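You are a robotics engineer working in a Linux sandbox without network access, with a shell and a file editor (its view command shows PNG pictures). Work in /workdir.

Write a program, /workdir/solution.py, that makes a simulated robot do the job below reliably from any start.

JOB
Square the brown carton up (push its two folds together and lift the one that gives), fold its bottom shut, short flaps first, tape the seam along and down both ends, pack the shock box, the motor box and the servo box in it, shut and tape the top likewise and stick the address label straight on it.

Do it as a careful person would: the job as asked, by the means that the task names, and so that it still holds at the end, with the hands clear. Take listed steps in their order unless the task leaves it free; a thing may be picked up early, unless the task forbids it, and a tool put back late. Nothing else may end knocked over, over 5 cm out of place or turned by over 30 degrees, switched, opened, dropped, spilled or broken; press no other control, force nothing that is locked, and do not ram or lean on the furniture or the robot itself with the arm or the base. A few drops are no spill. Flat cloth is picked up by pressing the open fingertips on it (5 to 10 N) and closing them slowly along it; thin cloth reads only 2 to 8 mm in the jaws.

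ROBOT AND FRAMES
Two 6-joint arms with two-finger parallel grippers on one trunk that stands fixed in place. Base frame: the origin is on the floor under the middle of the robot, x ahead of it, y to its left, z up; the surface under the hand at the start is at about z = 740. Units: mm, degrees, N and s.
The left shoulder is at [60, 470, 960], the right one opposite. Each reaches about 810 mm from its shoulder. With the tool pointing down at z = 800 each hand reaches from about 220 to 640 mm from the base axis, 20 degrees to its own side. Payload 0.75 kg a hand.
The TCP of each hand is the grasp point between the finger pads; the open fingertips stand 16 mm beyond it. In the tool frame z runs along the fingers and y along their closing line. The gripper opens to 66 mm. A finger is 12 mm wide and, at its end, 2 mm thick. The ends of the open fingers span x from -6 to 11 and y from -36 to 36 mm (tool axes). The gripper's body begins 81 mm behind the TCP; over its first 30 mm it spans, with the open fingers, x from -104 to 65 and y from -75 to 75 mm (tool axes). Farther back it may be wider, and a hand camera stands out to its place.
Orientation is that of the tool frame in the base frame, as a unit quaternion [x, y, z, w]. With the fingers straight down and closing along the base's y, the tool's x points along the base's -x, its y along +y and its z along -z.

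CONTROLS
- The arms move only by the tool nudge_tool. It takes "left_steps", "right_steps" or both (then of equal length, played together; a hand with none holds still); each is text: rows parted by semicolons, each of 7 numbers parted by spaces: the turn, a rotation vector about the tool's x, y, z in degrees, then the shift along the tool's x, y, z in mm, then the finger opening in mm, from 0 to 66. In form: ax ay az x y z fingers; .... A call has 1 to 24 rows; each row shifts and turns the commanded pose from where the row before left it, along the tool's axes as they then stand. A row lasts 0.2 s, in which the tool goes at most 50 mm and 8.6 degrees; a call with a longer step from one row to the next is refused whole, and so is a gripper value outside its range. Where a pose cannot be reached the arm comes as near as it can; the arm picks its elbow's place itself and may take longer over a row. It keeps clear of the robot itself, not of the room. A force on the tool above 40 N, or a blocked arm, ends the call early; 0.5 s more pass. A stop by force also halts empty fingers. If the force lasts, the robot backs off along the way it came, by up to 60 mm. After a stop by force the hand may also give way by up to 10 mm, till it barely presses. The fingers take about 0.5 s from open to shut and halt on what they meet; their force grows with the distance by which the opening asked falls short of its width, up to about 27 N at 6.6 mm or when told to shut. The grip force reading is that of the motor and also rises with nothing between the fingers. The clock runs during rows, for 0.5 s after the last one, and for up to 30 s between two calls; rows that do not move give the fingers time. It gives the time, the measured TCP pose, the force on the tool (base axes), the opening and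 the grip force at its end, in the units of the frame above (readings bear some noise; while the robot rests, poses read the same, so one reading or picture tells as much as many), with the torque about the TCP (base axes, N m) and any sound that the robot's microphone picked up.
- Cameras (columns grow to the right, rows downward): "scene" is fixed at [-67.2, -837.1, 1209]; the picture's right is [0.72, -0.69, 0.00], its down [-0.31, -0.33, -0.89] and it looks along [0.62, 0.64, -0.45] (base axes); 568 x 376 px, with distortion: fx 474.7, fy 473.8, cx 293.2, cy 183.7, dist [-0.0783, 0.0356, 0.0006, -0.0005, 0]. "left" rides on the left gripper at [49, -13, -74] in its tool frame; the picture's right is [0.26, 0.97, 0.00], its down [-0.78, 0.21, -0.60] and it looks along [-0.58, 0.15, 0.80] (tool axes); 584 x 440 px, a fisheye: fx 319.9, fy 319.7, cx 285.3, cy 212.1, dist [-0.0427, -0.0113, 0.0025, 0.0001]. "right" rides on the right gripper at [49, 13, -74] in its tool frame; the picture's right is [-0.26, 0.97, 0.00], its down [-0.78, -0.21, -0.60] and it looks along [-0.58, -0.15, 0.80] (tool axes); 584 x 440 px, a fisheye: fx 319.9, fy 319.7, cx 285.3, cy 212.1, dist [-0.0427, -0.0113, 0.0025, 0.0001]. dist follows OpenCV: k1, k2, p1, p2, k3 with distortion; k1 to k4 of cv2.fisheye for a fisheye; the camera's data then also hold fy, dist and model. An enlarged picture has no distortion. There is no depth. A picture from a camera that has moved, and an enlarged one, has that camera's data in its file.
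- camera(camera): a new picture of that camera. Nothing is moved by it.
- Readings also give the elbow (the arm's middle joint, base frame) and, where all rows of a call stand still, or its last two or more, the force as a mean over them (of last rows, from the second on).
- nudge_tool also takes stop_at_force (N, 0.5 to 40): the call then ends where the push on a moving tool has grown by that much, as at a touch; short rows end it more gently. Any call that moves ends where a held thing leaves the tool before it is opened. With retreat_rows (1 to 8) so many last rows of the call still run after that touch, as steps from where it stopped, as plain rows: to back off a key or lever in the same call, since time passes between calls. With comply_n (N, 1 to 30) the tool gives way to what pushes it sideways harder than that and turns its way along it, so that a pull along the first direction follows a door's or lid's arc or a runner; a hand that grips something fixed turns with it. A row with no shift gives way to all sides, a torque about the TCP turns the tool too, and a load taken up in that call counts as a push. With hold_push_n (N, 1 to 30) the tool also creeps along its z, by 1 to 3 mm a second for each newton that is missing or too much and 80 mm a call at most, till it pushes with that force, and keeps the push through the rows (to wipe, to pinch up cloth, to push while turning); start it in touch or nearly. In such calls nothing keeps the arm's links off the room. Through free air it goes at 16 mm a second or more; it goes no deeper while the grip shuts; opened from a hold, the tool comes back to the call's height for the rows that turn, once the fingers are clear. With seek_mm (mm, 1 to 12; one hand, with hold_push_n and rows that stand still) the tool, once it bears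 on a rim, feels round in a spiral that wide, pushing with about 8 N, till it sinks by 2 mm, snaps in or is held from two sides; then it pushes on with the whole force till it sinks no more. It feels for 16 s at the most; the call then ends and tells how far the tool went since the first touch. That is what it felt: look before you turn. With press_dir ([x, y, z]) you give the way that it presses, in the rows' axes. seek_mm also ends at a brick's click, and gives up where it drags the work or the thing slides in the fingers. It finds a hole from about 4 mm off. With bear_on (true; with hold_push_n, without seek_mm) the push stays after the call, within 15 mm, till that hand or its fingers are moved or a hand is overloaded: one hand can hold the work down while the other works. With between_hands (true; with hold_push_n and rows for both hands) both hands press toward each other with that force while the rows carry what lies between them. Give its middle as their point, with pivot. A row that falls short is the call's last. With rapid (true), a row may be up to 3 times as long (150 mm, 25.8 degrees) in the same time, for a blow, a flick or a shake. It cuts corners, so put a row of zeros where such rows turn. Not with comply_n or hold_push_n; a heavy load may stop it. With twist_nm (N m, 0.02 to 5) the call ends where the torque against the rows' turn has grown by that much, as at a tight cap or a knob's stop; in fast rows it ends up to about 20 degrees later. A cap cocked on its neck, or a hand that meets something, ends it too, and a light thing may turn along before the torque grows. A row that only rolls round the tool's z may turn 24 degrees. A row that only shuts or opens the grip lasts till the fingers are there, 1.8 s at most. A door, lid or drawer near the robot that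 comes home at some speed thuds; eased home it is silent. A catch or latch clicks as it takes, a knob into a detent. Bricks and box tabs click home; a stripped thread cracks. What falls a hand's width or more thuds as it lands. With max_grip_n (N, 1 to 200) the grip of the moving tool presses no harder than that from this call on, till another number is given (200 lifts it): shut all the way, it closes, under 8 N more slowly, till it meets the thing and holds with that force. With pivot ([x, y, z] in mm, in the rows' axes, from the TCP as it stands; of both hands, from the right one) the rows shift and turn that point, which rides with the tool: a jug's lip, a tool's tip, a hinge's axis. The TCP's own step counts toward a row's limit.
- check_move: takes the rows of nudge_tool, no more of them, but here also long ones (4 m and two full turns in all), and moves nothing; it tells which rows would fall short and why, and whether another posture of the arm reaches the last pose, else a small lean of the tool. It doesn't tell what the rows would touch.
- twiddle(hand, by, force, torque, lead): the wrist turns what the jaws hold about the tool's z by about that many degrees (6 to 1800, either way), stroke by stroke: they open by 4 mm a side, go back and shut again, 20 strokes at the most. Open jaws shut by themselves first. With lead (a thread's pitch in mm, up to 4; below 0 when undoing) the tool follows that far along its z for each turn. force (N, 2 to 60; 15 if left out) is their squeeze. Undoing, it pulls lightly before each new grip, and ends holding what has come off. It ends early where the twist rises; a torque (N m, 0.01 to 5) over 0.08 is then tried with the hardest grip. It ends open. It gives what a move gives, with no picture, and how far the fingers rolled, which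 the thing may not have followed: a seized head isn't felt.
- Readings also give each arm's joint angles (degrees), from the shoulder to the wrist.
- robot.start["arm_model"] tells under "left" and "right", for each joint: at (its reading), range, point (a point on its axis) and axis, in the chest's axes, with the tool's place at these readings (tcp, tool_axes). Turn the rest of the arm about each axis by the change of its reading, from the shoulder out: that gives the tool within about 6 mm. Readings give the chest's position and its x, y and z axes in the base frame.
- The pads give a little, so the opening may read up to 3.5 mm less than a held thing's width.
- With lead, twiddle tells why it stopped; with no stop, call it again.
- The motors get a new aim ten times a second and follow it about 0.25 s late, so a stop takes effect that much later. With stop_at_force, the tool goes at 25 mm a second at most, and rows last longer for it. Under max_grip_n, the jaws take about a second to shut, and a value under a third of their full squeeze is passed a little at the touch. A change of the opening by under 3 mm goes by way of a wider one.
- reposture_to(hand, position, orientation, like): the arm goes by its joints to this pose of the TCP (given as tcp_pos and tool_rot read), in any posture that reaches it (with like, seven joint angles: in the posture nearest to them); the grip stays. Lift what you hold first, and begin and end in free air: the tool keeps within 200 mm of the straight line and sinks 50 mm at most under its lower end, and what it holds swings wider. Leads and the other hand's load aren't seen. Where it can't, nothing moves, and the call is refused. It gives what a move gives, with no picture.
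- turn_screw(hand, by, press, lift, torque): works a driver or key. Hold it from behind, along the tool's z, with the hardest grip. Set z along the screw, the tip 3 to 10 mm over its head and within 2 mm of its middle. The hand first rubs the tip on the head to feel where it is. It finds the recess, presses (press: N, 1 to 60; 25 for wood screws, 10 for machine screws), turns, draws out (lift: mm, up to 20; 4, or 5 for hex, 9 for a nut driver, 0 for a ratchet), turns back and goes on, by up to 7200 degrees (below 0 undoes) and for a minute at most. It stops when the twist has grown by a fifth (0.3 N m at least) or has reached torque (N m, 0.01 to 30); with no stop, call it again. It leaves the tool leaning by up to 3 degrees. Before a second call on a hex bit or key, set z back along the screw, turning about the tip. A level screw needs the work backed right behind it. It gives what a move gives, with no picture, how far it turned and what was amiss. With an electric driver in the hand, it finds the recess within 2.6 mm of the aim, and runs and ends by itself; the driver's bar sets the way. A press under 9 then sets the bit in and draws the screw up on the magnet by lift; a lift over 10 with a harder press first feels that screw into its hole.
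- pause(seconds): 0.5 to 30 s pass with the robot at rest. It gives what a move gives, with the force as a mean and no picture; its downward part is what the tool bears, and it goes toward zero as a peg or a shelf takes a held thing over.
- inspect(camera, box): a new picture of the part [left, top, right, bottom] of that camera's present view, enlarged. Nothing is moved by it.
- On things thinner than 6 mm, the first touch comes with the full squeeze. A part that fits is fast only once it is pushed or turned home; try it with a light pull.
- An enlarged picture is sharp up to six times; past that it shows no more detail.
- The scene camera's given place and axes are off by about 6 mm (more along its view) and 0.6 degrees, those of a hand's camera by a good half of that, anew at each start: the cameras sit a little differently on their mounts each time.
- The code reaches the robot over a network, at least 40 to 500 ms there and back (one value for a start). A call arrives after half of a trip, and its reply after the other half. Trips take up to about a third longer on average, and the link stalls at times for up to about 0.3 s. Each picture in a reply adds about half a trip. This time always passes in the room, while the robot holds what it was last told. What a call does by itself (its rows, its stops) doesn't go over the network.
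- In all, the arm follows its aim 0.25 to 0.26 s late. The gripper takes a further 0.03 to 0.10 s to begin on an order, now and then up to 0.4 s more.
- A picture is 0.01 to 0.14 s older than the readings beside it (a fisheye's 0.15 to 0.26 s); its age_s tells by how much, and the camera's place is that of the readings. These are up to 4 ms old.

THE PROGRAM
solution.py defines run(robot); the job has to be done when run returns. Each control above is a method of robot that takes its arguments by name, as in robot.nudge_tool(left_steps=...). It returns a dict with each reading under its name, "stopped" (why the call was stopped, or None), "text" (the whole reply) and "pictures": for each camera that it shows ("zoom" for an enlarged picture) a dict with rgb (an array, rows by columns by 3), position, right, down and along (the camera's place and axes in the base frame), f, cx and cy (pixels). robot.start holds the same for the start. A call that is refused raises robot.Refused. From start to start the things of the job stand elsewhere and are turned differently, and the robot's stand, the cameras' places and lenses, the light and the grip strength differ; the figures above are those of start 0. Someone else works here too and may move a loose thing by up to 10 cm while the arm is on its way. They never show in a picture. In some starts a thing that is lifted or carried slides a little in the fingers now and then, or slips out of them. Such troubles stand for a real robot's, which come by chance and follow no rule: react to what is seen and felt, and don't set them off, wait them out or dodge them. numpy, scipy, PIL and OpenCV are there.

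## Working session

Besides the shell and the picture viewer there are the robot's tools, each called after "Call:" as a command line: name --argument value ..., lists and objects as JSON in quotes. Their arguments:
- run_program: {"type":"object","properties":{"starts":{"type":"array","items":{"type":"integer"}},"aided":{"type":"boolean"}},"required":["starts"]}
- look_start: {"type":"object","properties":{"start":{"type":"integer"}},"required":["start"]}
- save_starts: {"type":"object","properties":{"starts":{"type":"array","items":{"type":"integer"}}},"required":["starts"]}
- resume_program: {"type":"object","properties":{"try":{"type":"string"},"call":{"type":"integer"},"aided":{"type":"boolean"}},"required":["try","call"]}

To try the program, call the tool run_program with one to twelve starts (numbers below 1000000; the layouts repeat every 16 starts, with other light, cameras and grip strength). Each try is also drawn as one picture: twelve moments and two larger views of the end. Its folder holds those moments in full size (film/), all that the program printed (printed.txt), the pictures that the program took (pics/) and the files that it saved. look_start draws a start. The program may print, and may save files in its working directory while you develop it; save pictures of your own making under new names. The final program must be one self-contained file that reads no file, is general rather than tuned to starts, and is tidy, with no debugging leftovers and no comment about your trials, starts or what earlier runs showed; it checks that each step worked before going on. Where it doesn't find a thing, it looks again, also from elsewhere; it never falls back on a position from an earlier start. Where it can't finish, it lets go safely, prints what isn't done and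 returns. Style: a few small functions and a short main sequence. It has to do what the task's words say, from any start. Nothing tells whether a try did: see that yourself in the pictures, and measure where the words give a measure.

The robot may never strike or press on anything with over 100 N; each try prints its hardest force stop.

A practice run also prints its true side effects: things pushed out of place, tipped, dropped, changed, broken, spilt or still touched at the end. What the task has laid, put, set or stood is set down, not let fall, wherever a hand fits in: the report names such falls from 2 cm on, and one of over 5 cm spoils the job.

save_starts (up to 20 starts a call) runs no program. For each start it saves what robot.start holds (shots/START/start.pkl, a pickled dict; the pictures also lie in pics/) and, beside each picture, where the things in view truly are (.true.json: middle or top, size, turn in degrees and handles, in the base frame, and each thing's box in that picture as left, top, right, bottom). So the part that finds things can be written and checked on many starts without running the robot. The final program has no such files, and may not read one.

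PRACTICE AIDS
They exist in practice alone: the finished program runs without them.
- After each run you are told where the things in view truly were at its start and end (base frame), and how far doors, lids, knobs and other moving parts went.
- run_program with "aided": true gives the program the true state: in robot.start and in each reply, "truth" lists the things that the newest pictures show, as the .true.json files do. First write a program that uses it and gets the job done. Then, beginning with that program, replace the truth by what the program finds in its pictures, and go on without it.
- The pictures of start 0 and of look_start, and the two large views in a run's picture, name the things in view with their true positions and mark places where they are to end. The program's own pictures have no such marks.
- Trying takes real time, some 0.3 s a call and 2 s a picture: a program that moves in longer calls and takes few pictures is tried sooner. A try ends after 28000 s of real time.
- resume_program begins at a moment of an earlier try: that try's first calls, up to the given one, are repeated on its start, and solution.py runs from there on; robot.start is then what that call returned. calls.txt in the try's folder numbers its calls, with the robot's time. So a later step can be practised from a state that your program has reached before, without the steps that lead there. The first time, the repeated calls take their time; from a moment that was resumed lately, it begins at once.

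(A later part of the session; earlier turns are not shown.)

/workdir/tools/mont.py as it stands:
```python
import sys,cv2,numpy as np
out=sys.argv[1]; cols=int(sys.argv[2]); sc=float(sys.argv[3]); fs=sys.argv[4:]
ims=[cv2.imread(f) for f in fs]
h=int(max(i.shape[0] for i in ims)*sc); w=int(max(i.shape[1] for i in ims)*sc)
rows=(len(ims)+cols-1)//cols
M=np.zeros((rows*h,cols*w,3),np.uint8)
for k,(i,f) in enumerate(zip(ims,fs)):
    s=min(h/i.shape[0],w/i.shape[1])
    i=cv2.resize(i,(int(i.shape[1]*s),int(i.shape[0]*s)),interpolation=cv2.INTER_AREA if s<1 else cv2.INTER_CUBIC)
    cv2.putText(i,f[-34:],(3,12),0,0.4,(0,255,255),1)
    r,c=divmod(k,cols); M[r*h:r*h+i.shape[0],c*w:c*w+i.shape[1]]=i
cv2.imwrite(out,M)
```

View /workdir/tmp/m.jpg

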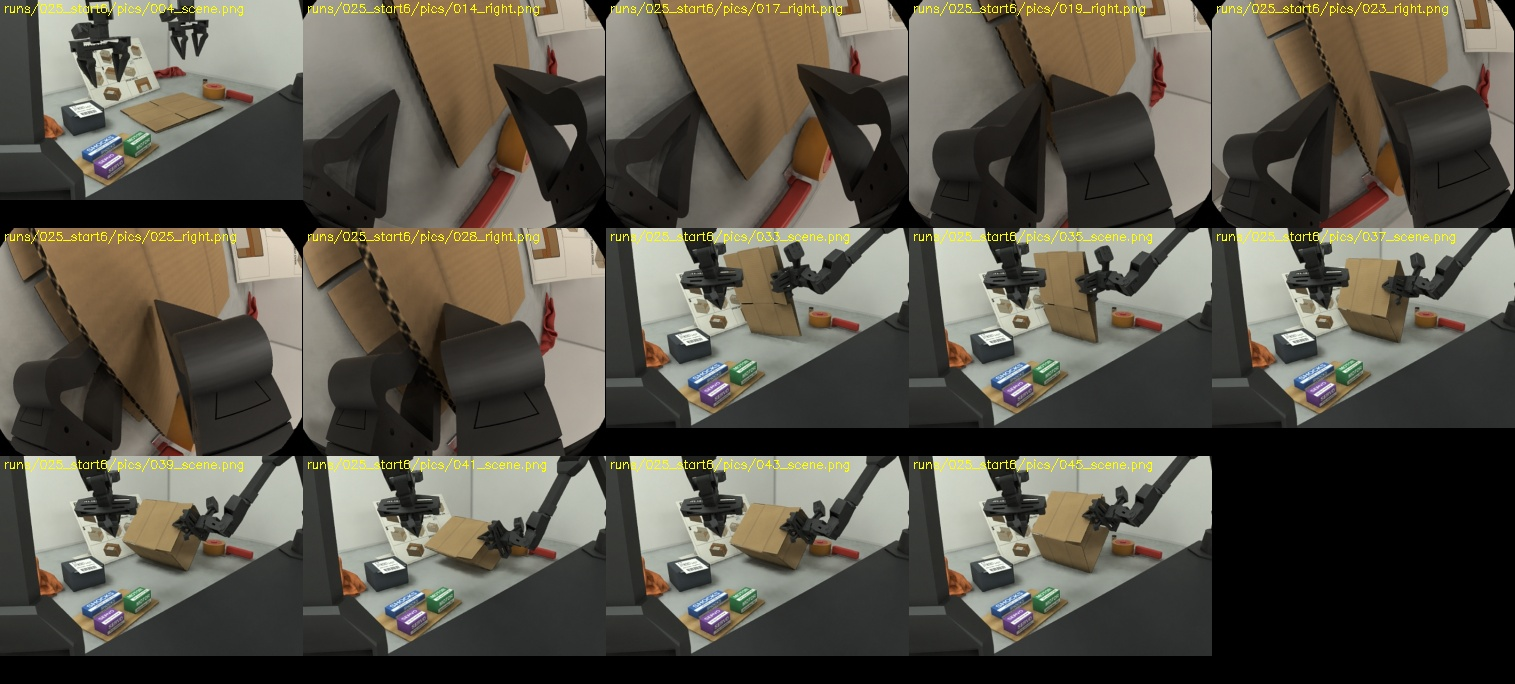

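```bash
cd /workdir && ls -la . src tools && cp src/e1.py src/e1_025.py && cat src/core.py
```

```text
.:
total 52
drwxr-xr-x  9 agent agent  4096 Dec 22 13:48 .
drwxr-xr-x 22 root  root   4096 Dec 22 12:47 ..
drwxr-xr-x  2 agent agent  4096 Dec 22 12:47 pics
drwxr-xr-x 26 agent agent  4096 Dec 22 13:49 runs
drwxr-xr-x 18 agent agent  4096 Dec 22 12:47 shots
-rw-r--r--  1 agent agent 15771 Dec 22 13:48 solution.py
drwxr-xr-x  2 agent agent  4096 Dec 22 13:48 src
drwxr-xr-x  3 agent agent  4096 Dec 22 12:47 start0
drwxr-xr-x  2 agent agent  4096 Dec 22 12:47 tmp
drwxr-xr-x  2 agent agent  4096 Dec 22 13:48 tools

src:
total 44
drwxr-xr-x 2 agent agent  4096 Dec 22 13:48 .
drwxr-xr-x 9 agent agent  4096 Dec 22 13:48 ..
-rw-r--r-- 1 agent agent 10472 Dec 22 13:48 core.py
-rw-r--r-- 1 agent agent  3461 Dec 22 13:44 dbg.py
-rw-r--r-- 1 agent agent  1838 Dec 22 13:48 e1.py
-rw-r--r-- 1 agent agent  1456 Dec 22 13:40 e_sq.py
-rw-r--r-- 1 agent agent  9307 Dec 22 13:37 lib0.py

tools:
total 56
drwxr-xr-x 2 agent agent 4096 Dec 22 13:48 .
drwxr-xr-x 9 agent agent 4096 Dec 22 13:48 ..
-rw-r--r-- 1 agent agent 1754 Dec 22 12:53 cam0.py
-rw-r--r-- 1 agent agent 4040 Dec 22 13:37 dry.py
-rw-r--r-- 1 agent agent  117 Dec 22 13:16 gam.py
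-rw-r--r-- 1 agent agent  542 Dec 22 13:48 jerr.py
-rwxr-xr-x 1 agent agent  282 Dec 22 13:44 last.sh
-rw-r--r-- 1 agent agent 4969 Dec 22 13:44 mk.py
-rw-r--r-- 1 agent agent  616 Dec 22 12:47 mont.py
-rw-r--r-- 1 agent agent 1374 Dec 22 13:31 ortho.py
-rw-r--r-- 1 agent agent  978 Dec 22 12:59 stiff.py
-rw-r--r-- 1 agent agent 1138 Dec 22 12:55 top.py
-rw-r--r-- 1 agent agent 1525 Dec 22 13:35 top2.py
import cv2
import numpy as np
from scipy.optimize import least_squares
from scipy.spatial.transform import Rotation

X, Y, Z = np.eye(3)
TABLE = 740.0


class Failed(Exception):
    """A step of the job could not be done."""


# ---------------------------------------------------------------- geometry

def sin(deg):
    return np.sin(np.radians(deg))


def cos(deg):
    return np.cos(np.radians(deg))


def unit(v):
    return np.asarray(v, float) / np.linalg.norm(v)


def heading(v):
    return np.degrees(np.arctan2(v[1], v[0]))


def wrap(deg, period=360):
    return (deg + period / 2) % period - period / 2


def turn(axis, deg=1.0):
    return Rotation.from_rotvec(np.asarray(axis, float) * deg, degrees=True).as_matrix()


def rotvec(R):
    return Rotation.from_matrix(R).as_rotvec(degrees=True)


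def axes(z, x):
    """The orientation with its z along z and its x as near to x as can be."""
    z = unit(z)
    y = unit(np.cross(z, x))
    return np.column_stack([np.cross(y, z), y, z])


def pointing(azimuth, tilt=0.0, roll=0.0):
    """Fingers raised by tilt from straight down toward azimuth; without roll the camera is below."""
    return turn(Z, azimuth) @ turn(Y, 180 - tilt) @ turn(Z, roll)


class Pose:
    """A place p with axes R. For a hand, p lies between the fingertips and gap is their opening."""

    def __init__(self, p=(0, 0, 0), R=np.eye(3), gap=None):
        self.p, self.R, self.gap = np.array(p, float), R, gap

    def __matmul__(self, other):
        return Pose(self.at(other.p), self.R @ other.R, other.gap)

    def __add__(self, shift):
        return Pose(self.p + shift, self.R, self.gap)

    def at(self, points):
        return np.asarray(points, float) @ self.R.T + self.p

    def inverse(self):
        return Pose(-self.p @ self.R, self.R.T)

    def opened(self, gap):
        return Pose(self.p, self.R, gap)

    def toward(self, other, part):
        R = self.R @ turn(rotvec(self.R.T @ other.R), part)
        return Pose(self.p + (other.p - self.p) * part, R, other.gap)

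    @property
    def yaw(self):
        return heading(self.R[:, 0])


def placed(x, y, yaw, z=TABLE):
    return Pose((x, y, z), turn(Z, yaw))


# ---------------------------------------------------------------- arms

class Arm:
    """One arm's kinematics, and the commands that make up for its soft joints."""

    UPPER, FORE, HAND = np.array([59.55, 0, 300]), 300.0, np.array([3, 0, 216.0])
    TIP = np.array([3, 0, 16.0])
    FLANGE = np.column_stack([-Z, Y, X])
    LIMITS = np.array([[-175, -104, 14, -165, -105, -175], [175, 70, 178, 165, 126, 175]])
    STIFFNESS = np.array([1.1, 6.0, 4.0, 1.2, 1.1, 0.2])    # N m per degree

    def __init__(self, name, side):
        self.name = name
        self.shoulder = np.array([60, -470 * side, 960.0])
        self.signs = np.array([side, 1, 1, side, 1, side])
        self.drag = np.zeros(6)
        self.push = np.zeros(3)
        self.goal = self.sent = self.pose = self.joints = self.force = None

    def forward(self, joints):
        q = joints * self.signs
        upper = turn(Z, q[0]) @ turn(Y, q[1])
        fore = upper @ turn(Y, q[2] - 90)
        R = fore @ Rotation.from_euler("XYX", q[3:], degrees=True).as_matrix() @ self.FLANGE
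        return Pose(self.shoulder + upper @ self.UPPER + fore[:, 0] * self.FORE + R @ self.HAND, R)

    def wrist(self, pose):
        return pose.at(-self.HAND) - self.shoulder

    def stretch(self, pose):
        return np.linalg.norm(self.wrist(pose))

    def postures(self, pose):
        """The two sets of joint angles that reach pose."""
        w, upper = self.wrist(pose), np.linalg.norm(self.UPPER)
        d = min(np.linalg.norm(w), upper + self.FORE - 0.01)
        bend = np.degrees(np.arccos((d * d - upper ** 2 - self.FORE ** 2) / (2 * upper * self.FORE)))
        rise = np.degrees(np.arcsin(unit(w)[2]) + np.arcsin(self.FORE * sin(bend) / d))
        crook = np.degrees(np.arcsin(self.UPPER[0] / upper))
        arm = [heading(w), 90 - rise - crook, bend + crook]
        fore = turn(Z, arm[0]) @ turn(Y, bend - rise)
        a, b, c = Rotation.from_matrix(fore.T @ pose.R @ self.FLANGE.T).as_euler("XYX", degrees=True)
        return [np.r_[arm, a, b, c] * self.signs, np.r_[arm, wrap(a + 180), -b, wrap(c + 180)] * self.signs]

    def follow(self, pose, joints):
        """The joint angles for pose that continue from joints."""
        return min((joints + wrap(q - joints) for q in self.postures(pose)), key=lambda q: abs(q - joints).max())

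    def margin(self, joints):
        return min((joints - self.LIMITS[0]).min(), (self.LIMITS[1] - joints).min())

    def room(self, path, joints):
        """How far the joints stay from their ends along path, starting from joints."""
        least = self.margin(joints)
        for a, b in zip(path, path[1:]):
            for part in (0.25, 0.5, 0.75, 1):
                joints = self.follow(a.toward(b, part), joints)
                least = min(least, self.margin(joints))
        return least

    def way_to(self, path):
        """Poses that lead to path[0] by turning the joints evenly, without the hand dipping on the way."""
        start = self.joints
        end = max(self.postures(path[0]), key=lambda q: min(self.room(path, q), 6) - abs(q - start).max() / 1000)
        count = 1 + int(max(abs(end - start).max() / 7, np.linalg.norm(path[0].p - self.goal.p) / 33))
        way = []
        for part in np.arange(1, count) / count:
            q = start + (end - start) * part
            for _ in range(3):
                pose = self.forward(q)
                dip = self.goal.toward(path[0], part).p[2] - pose.p[2]
                q[:3] = self.postures(pose + Z * max(dip, 0) * 0.7)[0][:3]
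            way.append(self.forward(q).opened(path[0].gap))
        return way + [path[0]]

    def command(self, pose, push):
        """What to send so that the hand comes to pose against sag and friction, pushing with push."""
        q = self.follow(pose, self.joints)
        self.drag = np.clip(self.drag + (q - self.joints) / 0.2, -1, 1)
        self.joints, self.goal, self.push = q, pose, push
        out = np.hypot(*self.wrist(pose)[:2]) / 400
        friction = np.array([0.15, 0.2 + 0.42 * out, 0.3, 0.18, 0.22, 0.05])
        sag = np.array([0, 0.25 + 0.67 * out, 0.35, 0, 0, 0])
        if push.any():
            here = self.forward(q).p
            levers = np.array([self.forward(q + d).p - here for d in np.eye(6) * np.degrees(0.001)])
            q = q + levers @ push / self.STIFFNESS
        return self.forward(q + friction * self.drag - sag).opened(pose.gap)

    def row(self, pose, push):
        """One row of nudge_tool."""
        to = self.command(pose, push) @ Pose(-self.TIP)
        step, self.sent = self.sent.inverse() @ to, to
        return " ".join(f"{v:.4f}" for v in (*rotvec(step.R), *step.p, pose.gap))

    def read(self, reply):
        tcp = Pose(reply[self.name + "_tcp_pos"], Rotation.from_quat(reply[self.name + "_tool_rot"]).as_matrix())
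        self.pose = tcp @ Pose(self.TIP, gap=reply[self.name + "_grip_width"])
        self.force = np.array(reply[self.name + "_force"])
        self.angles = np.delete(reply[self.name + "_joint angles"], 2)

    def rest(self, gap):
        """Take the measured pose as the commanded one, as the robot does after a stop."""
        self.goal, self.sent = self.pose.opened(gap), self.pose @ Pose(-self.TIP)
        self.joints, self.push = self.follow(self.pose, self.angles), np.zeros(3)


class Rig:
    """Moves the two arms along paths of fingertip poses."""

    def __init__(self, robot):
        self.robot = robot
        self.arms = self.left, self.right = Arm("left", -1), Arm("right", 1)
        self.read(robot.pause(seconds=0.5))
        for arm in self.arms:
            arm.rest(min(arm.pose.gap, 66))
            if not globals().get("STATE"):
                robot.reposture_to(hand=arm.name, position=arm.sent.p.tolist(), like=np.insert(arm.angles, 2, 0).tolist(),
                                   orientation=Rotation.from_matrix(arm.sent.R).as_quat().tolist())

    def read(self, reply):
        self.reply = reply
        for arm in self.arms:
            arm.read(reply)

    def move(self, paths, speed=30, spin=7, push=None, **options):
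        """Play the arms' paths together, at so many mm and degrees a row. Returns why it stopped early."""
        paths = {arm: path if isinstance(path, list) else [path] for arm, path in paths.items()}
        steps = [{arm: arm.goal for arm in paths}]
        for k in range(max(map(len, paths.values()))):
            here = steps[-1]
            there = {arm: path[min(k, len(path) - 1)] for arm, path in paths.items()}
            there = {arm: to.opened(here[arm].gap) if to.gap is None else to for arm, to in there.items()}
            legs = [here[arm].inverse() @ there[arm] for arm in paths]
            count = 1 + int(max(max(np.linalg.norm(s.p) / speed, np.linalg.norm(rotvec(s.R)) / spin) for s in legs))
            steps += [{arm: here[arm].toward(there[arm], (i + 1) / count) for arm in paths} for i in range(count)]
        for first in range(1, len(steps), 24):
            rows = {arm: [] for arm in paths}
            for k, step in enumerate(steps[first:first + 24], first):
                for arm in paths:
                    change = (push or {}).get(arm, 0) - arm.push
                    change *= min(1, max(3 / (np.linalg.norm(change) + 1e-9), 1 / (len(steps) - k)))
                    rows[arm].append(arm.row(step[arm], arm.push + change))
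            self.read(self.robot.nudge_tool(**{a.name + "_steps": ";".join(r) for a, r in rows.items()}, **options))
            if "out of reach" in self.reply["text"]:
                raise Failed("a hand cannot reach its place")
            if self.reply["stopped"]:
                for arm in paths:
                    arm.rest(arm.goal.gap)
                return self.reply["stopped"]
        return None

    def travel(self, paths, **options):
        """Bring each arm to the first pose of its path, in the posture from which the rest is easiest."""
        paths = {arm: path if isinstance(path, list) else [path] for arm, path in paths.items()}
        self.move({arm: arm.way_to(path) for arm, path in paths.items()}, **{"speed": 38, "spin": 7.5, **options})

    def grip(self, arm, gap, **options):
        self.move({arm: [arm.goal.opened(gap)] * 2}, push={arm: arm.push}, **options)
        return arm.pose.gap
```

```bash
cd /workdir && cat src/e1.py && cat src/dbg.py && cat tools/mk.py && cat tools/last.sh
```

```text
def flat(g):
    t=g.robot.truth["brown carton"]; C=placed(*t["centre"][:2],t["yaw"]+90)
    return C@Pose((0,107,0))      # origin: middle of the left fold; x along the tube, -y across to the right fold
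def main(g):
    L,R=g.arms; pic(g); C=flat(g); S=270
    P=C.at((-20,-62,9)); hold=Pose(P,pointing(heading(P-L.shoulder),33),0)
    sg=np.sign(pointing(0,52,90)[2,1])
    low=lambda d,z,w=66: C@Pose((d,-S,z),pointing(0,52,90))@Pose((0,(w/2+2)*sg,0),gap=w)
    g.travel({R:low(-140,100)}); g.travel({L:hold+Z*100})
    g.move({L:hold+Z*20,R:low(-140,20)})
    g.move({L:hold,R:low(-140,8)},speed=8)
    g.move({L:[hold]*5},push={L:-Z*12})
    g.move({R:low(-140,1)},speed=3)
    z0=1+(R.pose.p-R.goal.p)[2]; pic(g,"right"); C=flat(g)
    g.move({R:[low(-140,z0+3),low(-119,z0+3)]},speed=4); pic(g,"right")
    g.grip(R,0); pic(g,"right"); C=flat(g)
    along=lambda r,phi,tilt,gap: C@Pose((-51-r*cos(phi),-S,10.5+r*sin(phi)),pointing(0,tilt,90),gap)
    g.move({R:[along(70,30,48,0),along(70,45,42,0),along(70,58,36,0)]},speed=6)
    g.grip(R,24); pic(g,"right"); C=flat(g)
    g.move({R:[along(55,55,40,24),along(35,42,48,24),along(15,45,50,20)]},speed=6); pic(g,"right")
    g.grip(R,0); pic(g,"right"); C=flat(g)
    g.move({L:[hold+Z*60,hold+(-80,200,200)]})
    def held(F,al,th,phi):
        d1=-Y*cos(al)+Z*sin(al); d2=-Y*cos(al-th)+Z*sin(al-th); n=Y*sin(al-th)+Z*cos(al-th)
        z=X*cos(phi)-n*sin(phi)
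        return C@Pose(F+d1*152+d2*(S-152)-X*51-z*15,axes(z,-d2))
    F0=Z*5; F1=-Y*200+Z*3
    g.move({R:[held(F0+(F1-F0)*k/8+Z*min(20,10*k),2+108*k/8,2,max(10,40-6*k)) for k in range(1,9)]},speed=25,spin=6); pic(g)
    for ths in ((2,10,20),(30,45,60),(75,90),(105,120),(105,95)):
        g.move({R:[held(F1,110+.35*t,t,5) for t in ths]},speed=10,spin=4); pic(g)
    g.move({R:held(F1+Z*40,142,90,5)},speed=10); pic(g)


# ---- development aids (not part of the final program)
import pickle, sys
np.set_printoptions(precision=1, suppress=True, linewidth=200)
class Spy:
    def __init__(s, robot): s.r = robot; s.start = robot.start; s.Refused = robot.Refused; s.truth = {}; s.told = {}; s.n = 0; s.log = []; s.quiet = False; s.rig = None; s.note(robot.start)
    def note(s, r):
        if r.get("pictures"):
            for t in r.get("truth", []): s.truth[t["name"].replace("brown carton ", "")] = t
    def tell(s, r):
        out = {}
        for t in sorted(r.get("truth", []), key=lambda t: t["name"]):
            n = t["name"].replace("brown carton ", "")
            if "now" in t: out[n] = "".join(w[0] for w in n.split()) + f"={round(t['now'])}"
            elif "centre" in t and "shirt" not in n: out[n] = f"{n.split()[-1] if 'box' not in n else n[:5]}{np.array(t.get('centre'), int)}y{t.get('yaw')}t{t.get('tilt')}"
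            elif n == "inside": out[n] = f"in{np.array(t.get('top'), int)}"
        new = [o for n, o in out.items() if s.told.get(n) != o]; s.told.update(out)
        if new: print(f"{s.n}   T:", *new)
    def __getattr__(s, k):
        def f(**kw):
            s.n += 1; r = getattr(s.r, k)(**kw); s.note(r); g = getattr(s, "rig", None)
            s.log.append((s.n, k, {a: b for a, b in kw.items() if "steps" not in a}, {a: b for a, b in r.items() if a not in ("pictures", "text")}, g and [(a.goal.p, a.goal.R, a.goal.gap, a.sent.p, a.sent.R, a.drag, a.push, a.joints) for a in g.arms]))
            if k in ("camera", "inspect"): s.tell(r)
            elif g:
                extra = [l for l in r["text"].split("\n") if "stopped" in l or "reach" in l or "sound" in l.lower() or "heard" in l]
                for a in g.arms:
                    if (a.name + "_steps" in kw or kw.get("hand") == a.name) and (extra or not s.quiet):
                        a.read(r); fr = sys._getframe(1)
                        while fr.f_code.co_name in ("move", "swing", "travel", "grip"): fr = fr.f_back
                        print(f"{s.n} {fr.f_code.co_name[:9]} {a.name[0]} {np.round(a.pose.p).astype(int)} e{a.pose.p - a.goal.p} r{np.round(rotvec(a.pose.R @ a.goal.R.T)).astype(int)} F{np.round(a.force).astype(int)} g{a.pose.gap}".replace("  ", " ").replace("[ ", "["), *[e[:150] for e in extra]); extra = []
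            return r
        return f
def zoom(g, P, half=200):
    c = g.scene = getattr(g, "scene", None) or g.robot.start.get("pictures", {}).get("scene") or g.robot.camera(camera="scene")["pictures"]["scene"]
    q = np.array([c["right"], c["down"], c["along"]]) @ (P - np.array(c["position"]))
    u, v, k = c["cx"] + c["f"] * q[0] / q[2], c["cy"] + c["f"] * q[1] / q[2], c["f"] * half / q[2]
    g.robot.inspect(camera="scene", box=[int(b) for b in [max(0, u - 1.5 * k), max(0, v - k), min(568, u + 1.5 * k), min(376, v + k)]])
def pic(g, cam="scene"): return g.robot.camera(camera=cam)["pictures"][cam]
def run(robot):
    spy = Spy(robot); g = (Job if "Job" in globals() else Rig)(spy); spy.rig = g
    if "STATE" in globals():
        spy.n += STATE[0]; spy.truth = {**STATE[2], **spy.truth}
        for a, v in zip(g.arms, STATE[1]):
            v = [np.array(x) for x in v]
            a.goal, a.sent, a.drag, a.push, a.joints = Pose(v[0], v[1], float(v[2])), Pose(v[3], v[4]), v[5], v[6], v[7]
    try: main(g)
    except Failed as e: print("FAILED", e)
    finally: pickle.dump(spy.log, open("log.pkl", "wb")); print(" " * 2100)
"""mk.py exp.py [start | rundir:call] [v]: builds solution.py from the parts and dry-runs it."""
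import sys,os,pickle,json,io,contextlib,importlib
sys.path[:0]=['.','src']
import numpy as np, lib0
from lib0 import *
exp,where=sys.argv[1],sys.argv[2]
parts=[p for p in('core','vision','job') if os.path.exists(f'src/{p}.py')]+['dbg']
src=''.join(open(f'src/{p}.py').read() for p in parts)+open('src/'+exp).read()
reading=None; T={}
if ':' in where:
    d,call=where.split(':'); call=int(call); n=int(d.split('start')[1])%16
    log=[e for e in pickle.load(open(d+'/log.pkl','rb')) if e[0]<=call]
    old=open(d+'/solution.py').read()
    if '\nSTATE=' in old: T=eval(old.split('\nSTATE=')[1].split('\n')[0])[2]
    for e in log:
        if e[1] in('camera','inspect'):
            for t in e[3].get('truth',[]): T[t['name'].replace('brown carton ','')]=t
        if 'left_tcp_pos' in e[3]: reading=e[3]
    st=[[np.asarray(x).tolist() for x in a] for a in log[-1][4]]
    src+='\nSTATE='+repr((call,st,T))+'\n'
else: n=int(where)%16
open('solution.py','w').write(src)
import solution
GUN={10:([437,-571,769],-3),6:([435,-467,769],-4),15:([503,-643,769],1)}
LIM=np.array([[-175,175],[-104,70],[12,178],[-175,175],[-105,126],[-175,175]])
class Mock:
    class Refused(Exception): pass
    def __init__(s):
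        s.start=pickle.load(open(f'shots/{n}/start.pkl','rb')); s.T={}
        for c in ['scene','right','left']:
            for t in json.load(open(f'shots/{n}/pics/000_{c}.true.json'))['things']: s.T[t['name']]=t
        if n in GUN: s.T['red tape gun']=dict(name='red tape gun',centre=GUN[n][0],yaw=GUN[n][1],size=[307,125,58],tilt=0)
        s.T.update({t['name']:t for t in T.values()})
        if reading: s.start.update(reading)
        s.start['truth']=list(s.T.values()); s.n=0; s.out=[]
        s.P={h:(np.array(s.start[h+'_tcp_pos']),Rot.from_quat(s.start[h+'_tool_rot']).as_matrix()) for h in SH}
        if reading: s.P={h:(np.array(a[3]),np.array(a[4])) for h,a in zip(SH,st)}; s.n=call
        s.q={h:np.delete(s.start[h+'_joint angles'],2) for h in SH}; s.g={L:66,R_:66}
    def reply(s):
        r=dict(s.start); r['text']=''; r['stopped']=None
        for h in SH:
            r[h+'_tcp_pos']=list(s.P[h][0]); r[h+'_tool_rot']=list(Rot.from_matrix(s.P[h][1]).as_quat()); r[h+'_joint angles']=list(np.insert(s.q[h],2,0)); r[h+'_grip_width']=s.g[h]
        return r
    def nudge_tool(s,left_steps=None,right_steps=None,**o):
        s.n+=1; w={}
        rows={h:[[float(x) for x in r.split()] for r in t.split(';')] for h,t in ((L,left_steps),(R_,right_steps)) if t}
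        for k in range(len(next(iter(rows.values())))):
            for h in rows:
                r=rows[h][k]; p,R=s.P[h]; p,R=s.P[h]=(p+R@r[3:6],R@Rot.from_rotvec(r[:3],degrees=True).as_matrix()); s.g[h]=r[6]
                if np.linalg.norm(r[:3])>8.6 or np.linalg.norm(r[3:6])>50: w[h,'LONGROW']=1
                qs=[ik(h,p,R,f) for f in (1,-1)]
                if qs[0] is None: w[h,'STRETCH']=round(reach(h,p,R)); continue
                q=min(qs,key=lambda q:abs(q-s.q[h]).max())
                if abs(q-s.q[h]).max()>30: w[h,'JUMP']=np.round(q)
                s.q[h]=q
                if (q<LIM[:,0]+2).any() or (q>LIM[:,1]-2).any(): w[h,'LIMIT']=np.round(q)
                o_=L if h==R_ else R_; other=np.vstack(list(hand_points(o_,*s.P[o_],s.g[o_]).values()))
                for part,P in hand_points(h,p,R,r[6]).items():
                    ds={n:box_dist(P,t['centre'],turn(Z,t['yaw']),t['size']) for n,t in s.T.items() if n in('label feeder','address label','shock box','motor box','servo box','red tape gun')}
                    ds['platform']=box_dist(P,[-35,0,790],np.eye(3),[400,1300,90])
                    if part!='finger': ds['table']=P[:,2].min()-740
                    if np.linalg.norm(s.P[L][0]-s.P[R_][0])<400: ds['hand']=np.linalg.norm(P[:,None]-other,axis=2).min()-5
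                    for nm,d in ds.items():
                        if d<10: w[h,part,nm]=min(round(d),w.get((h,part,nm),99))
        if w or len(sys.argv)>3: s.out.append(f'call {s.n} '+' '.join(f"{'/'.join(k)}={v}" for k,v in w.items())+' '+' '.join(h[0]+str(np.round(s.q[h]).astype(int)) for h in rows))
        return s.reply()
    def reposture_to(s,hand,position,orientation,like):
        s.n+=1; s.P[hand]=(np.array(position),Rot.from_quat(orientation).as_matrix()); q=s.q[hand]=np.delete(like,2)
        if (q<LIM[:,0]+2).any() or (q>LIM[:,1]-2).any(): s.out.append(f'call {s.n} go LIMIT {hand} {q}')
        return s.reply()
    def __getattr__(s,k):
        def f(**kw):
            s.n+=1; r=s.reply(); r['pictures']=dict(r['pictures'],zoom=r['pictures']['scene']); return r
        return f
if 'nodry' not in sys.argv:
    m=Mock(); solution.DRY=True
    try:
        with contextlib.redirect_stdout(io.StringIO()) as o: solution.run(m)
    finally: print('\n'.join(m.out+[l for l in o.getvalue().split('\n') if 'FAILED' in l]) or 'clear'); os.remove('log.pkl')
#!/bin/bash
# usage: last.sh [cols] [scale] [dir]
d=${3:-$(ls -d runs/* | sort | tail -1)}; echo $d; date
grep -v "^ *$" $d/printed.txt | cut -c1-260 | head -${HEAD:-150}
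fs=$(ls $d/pics/*.png | grep -v '/000_')
[ -n "$fs" ] && python3 tools/mont.py tmp/m.jpg ${1:-4} ${2:-0.7} $fs
```

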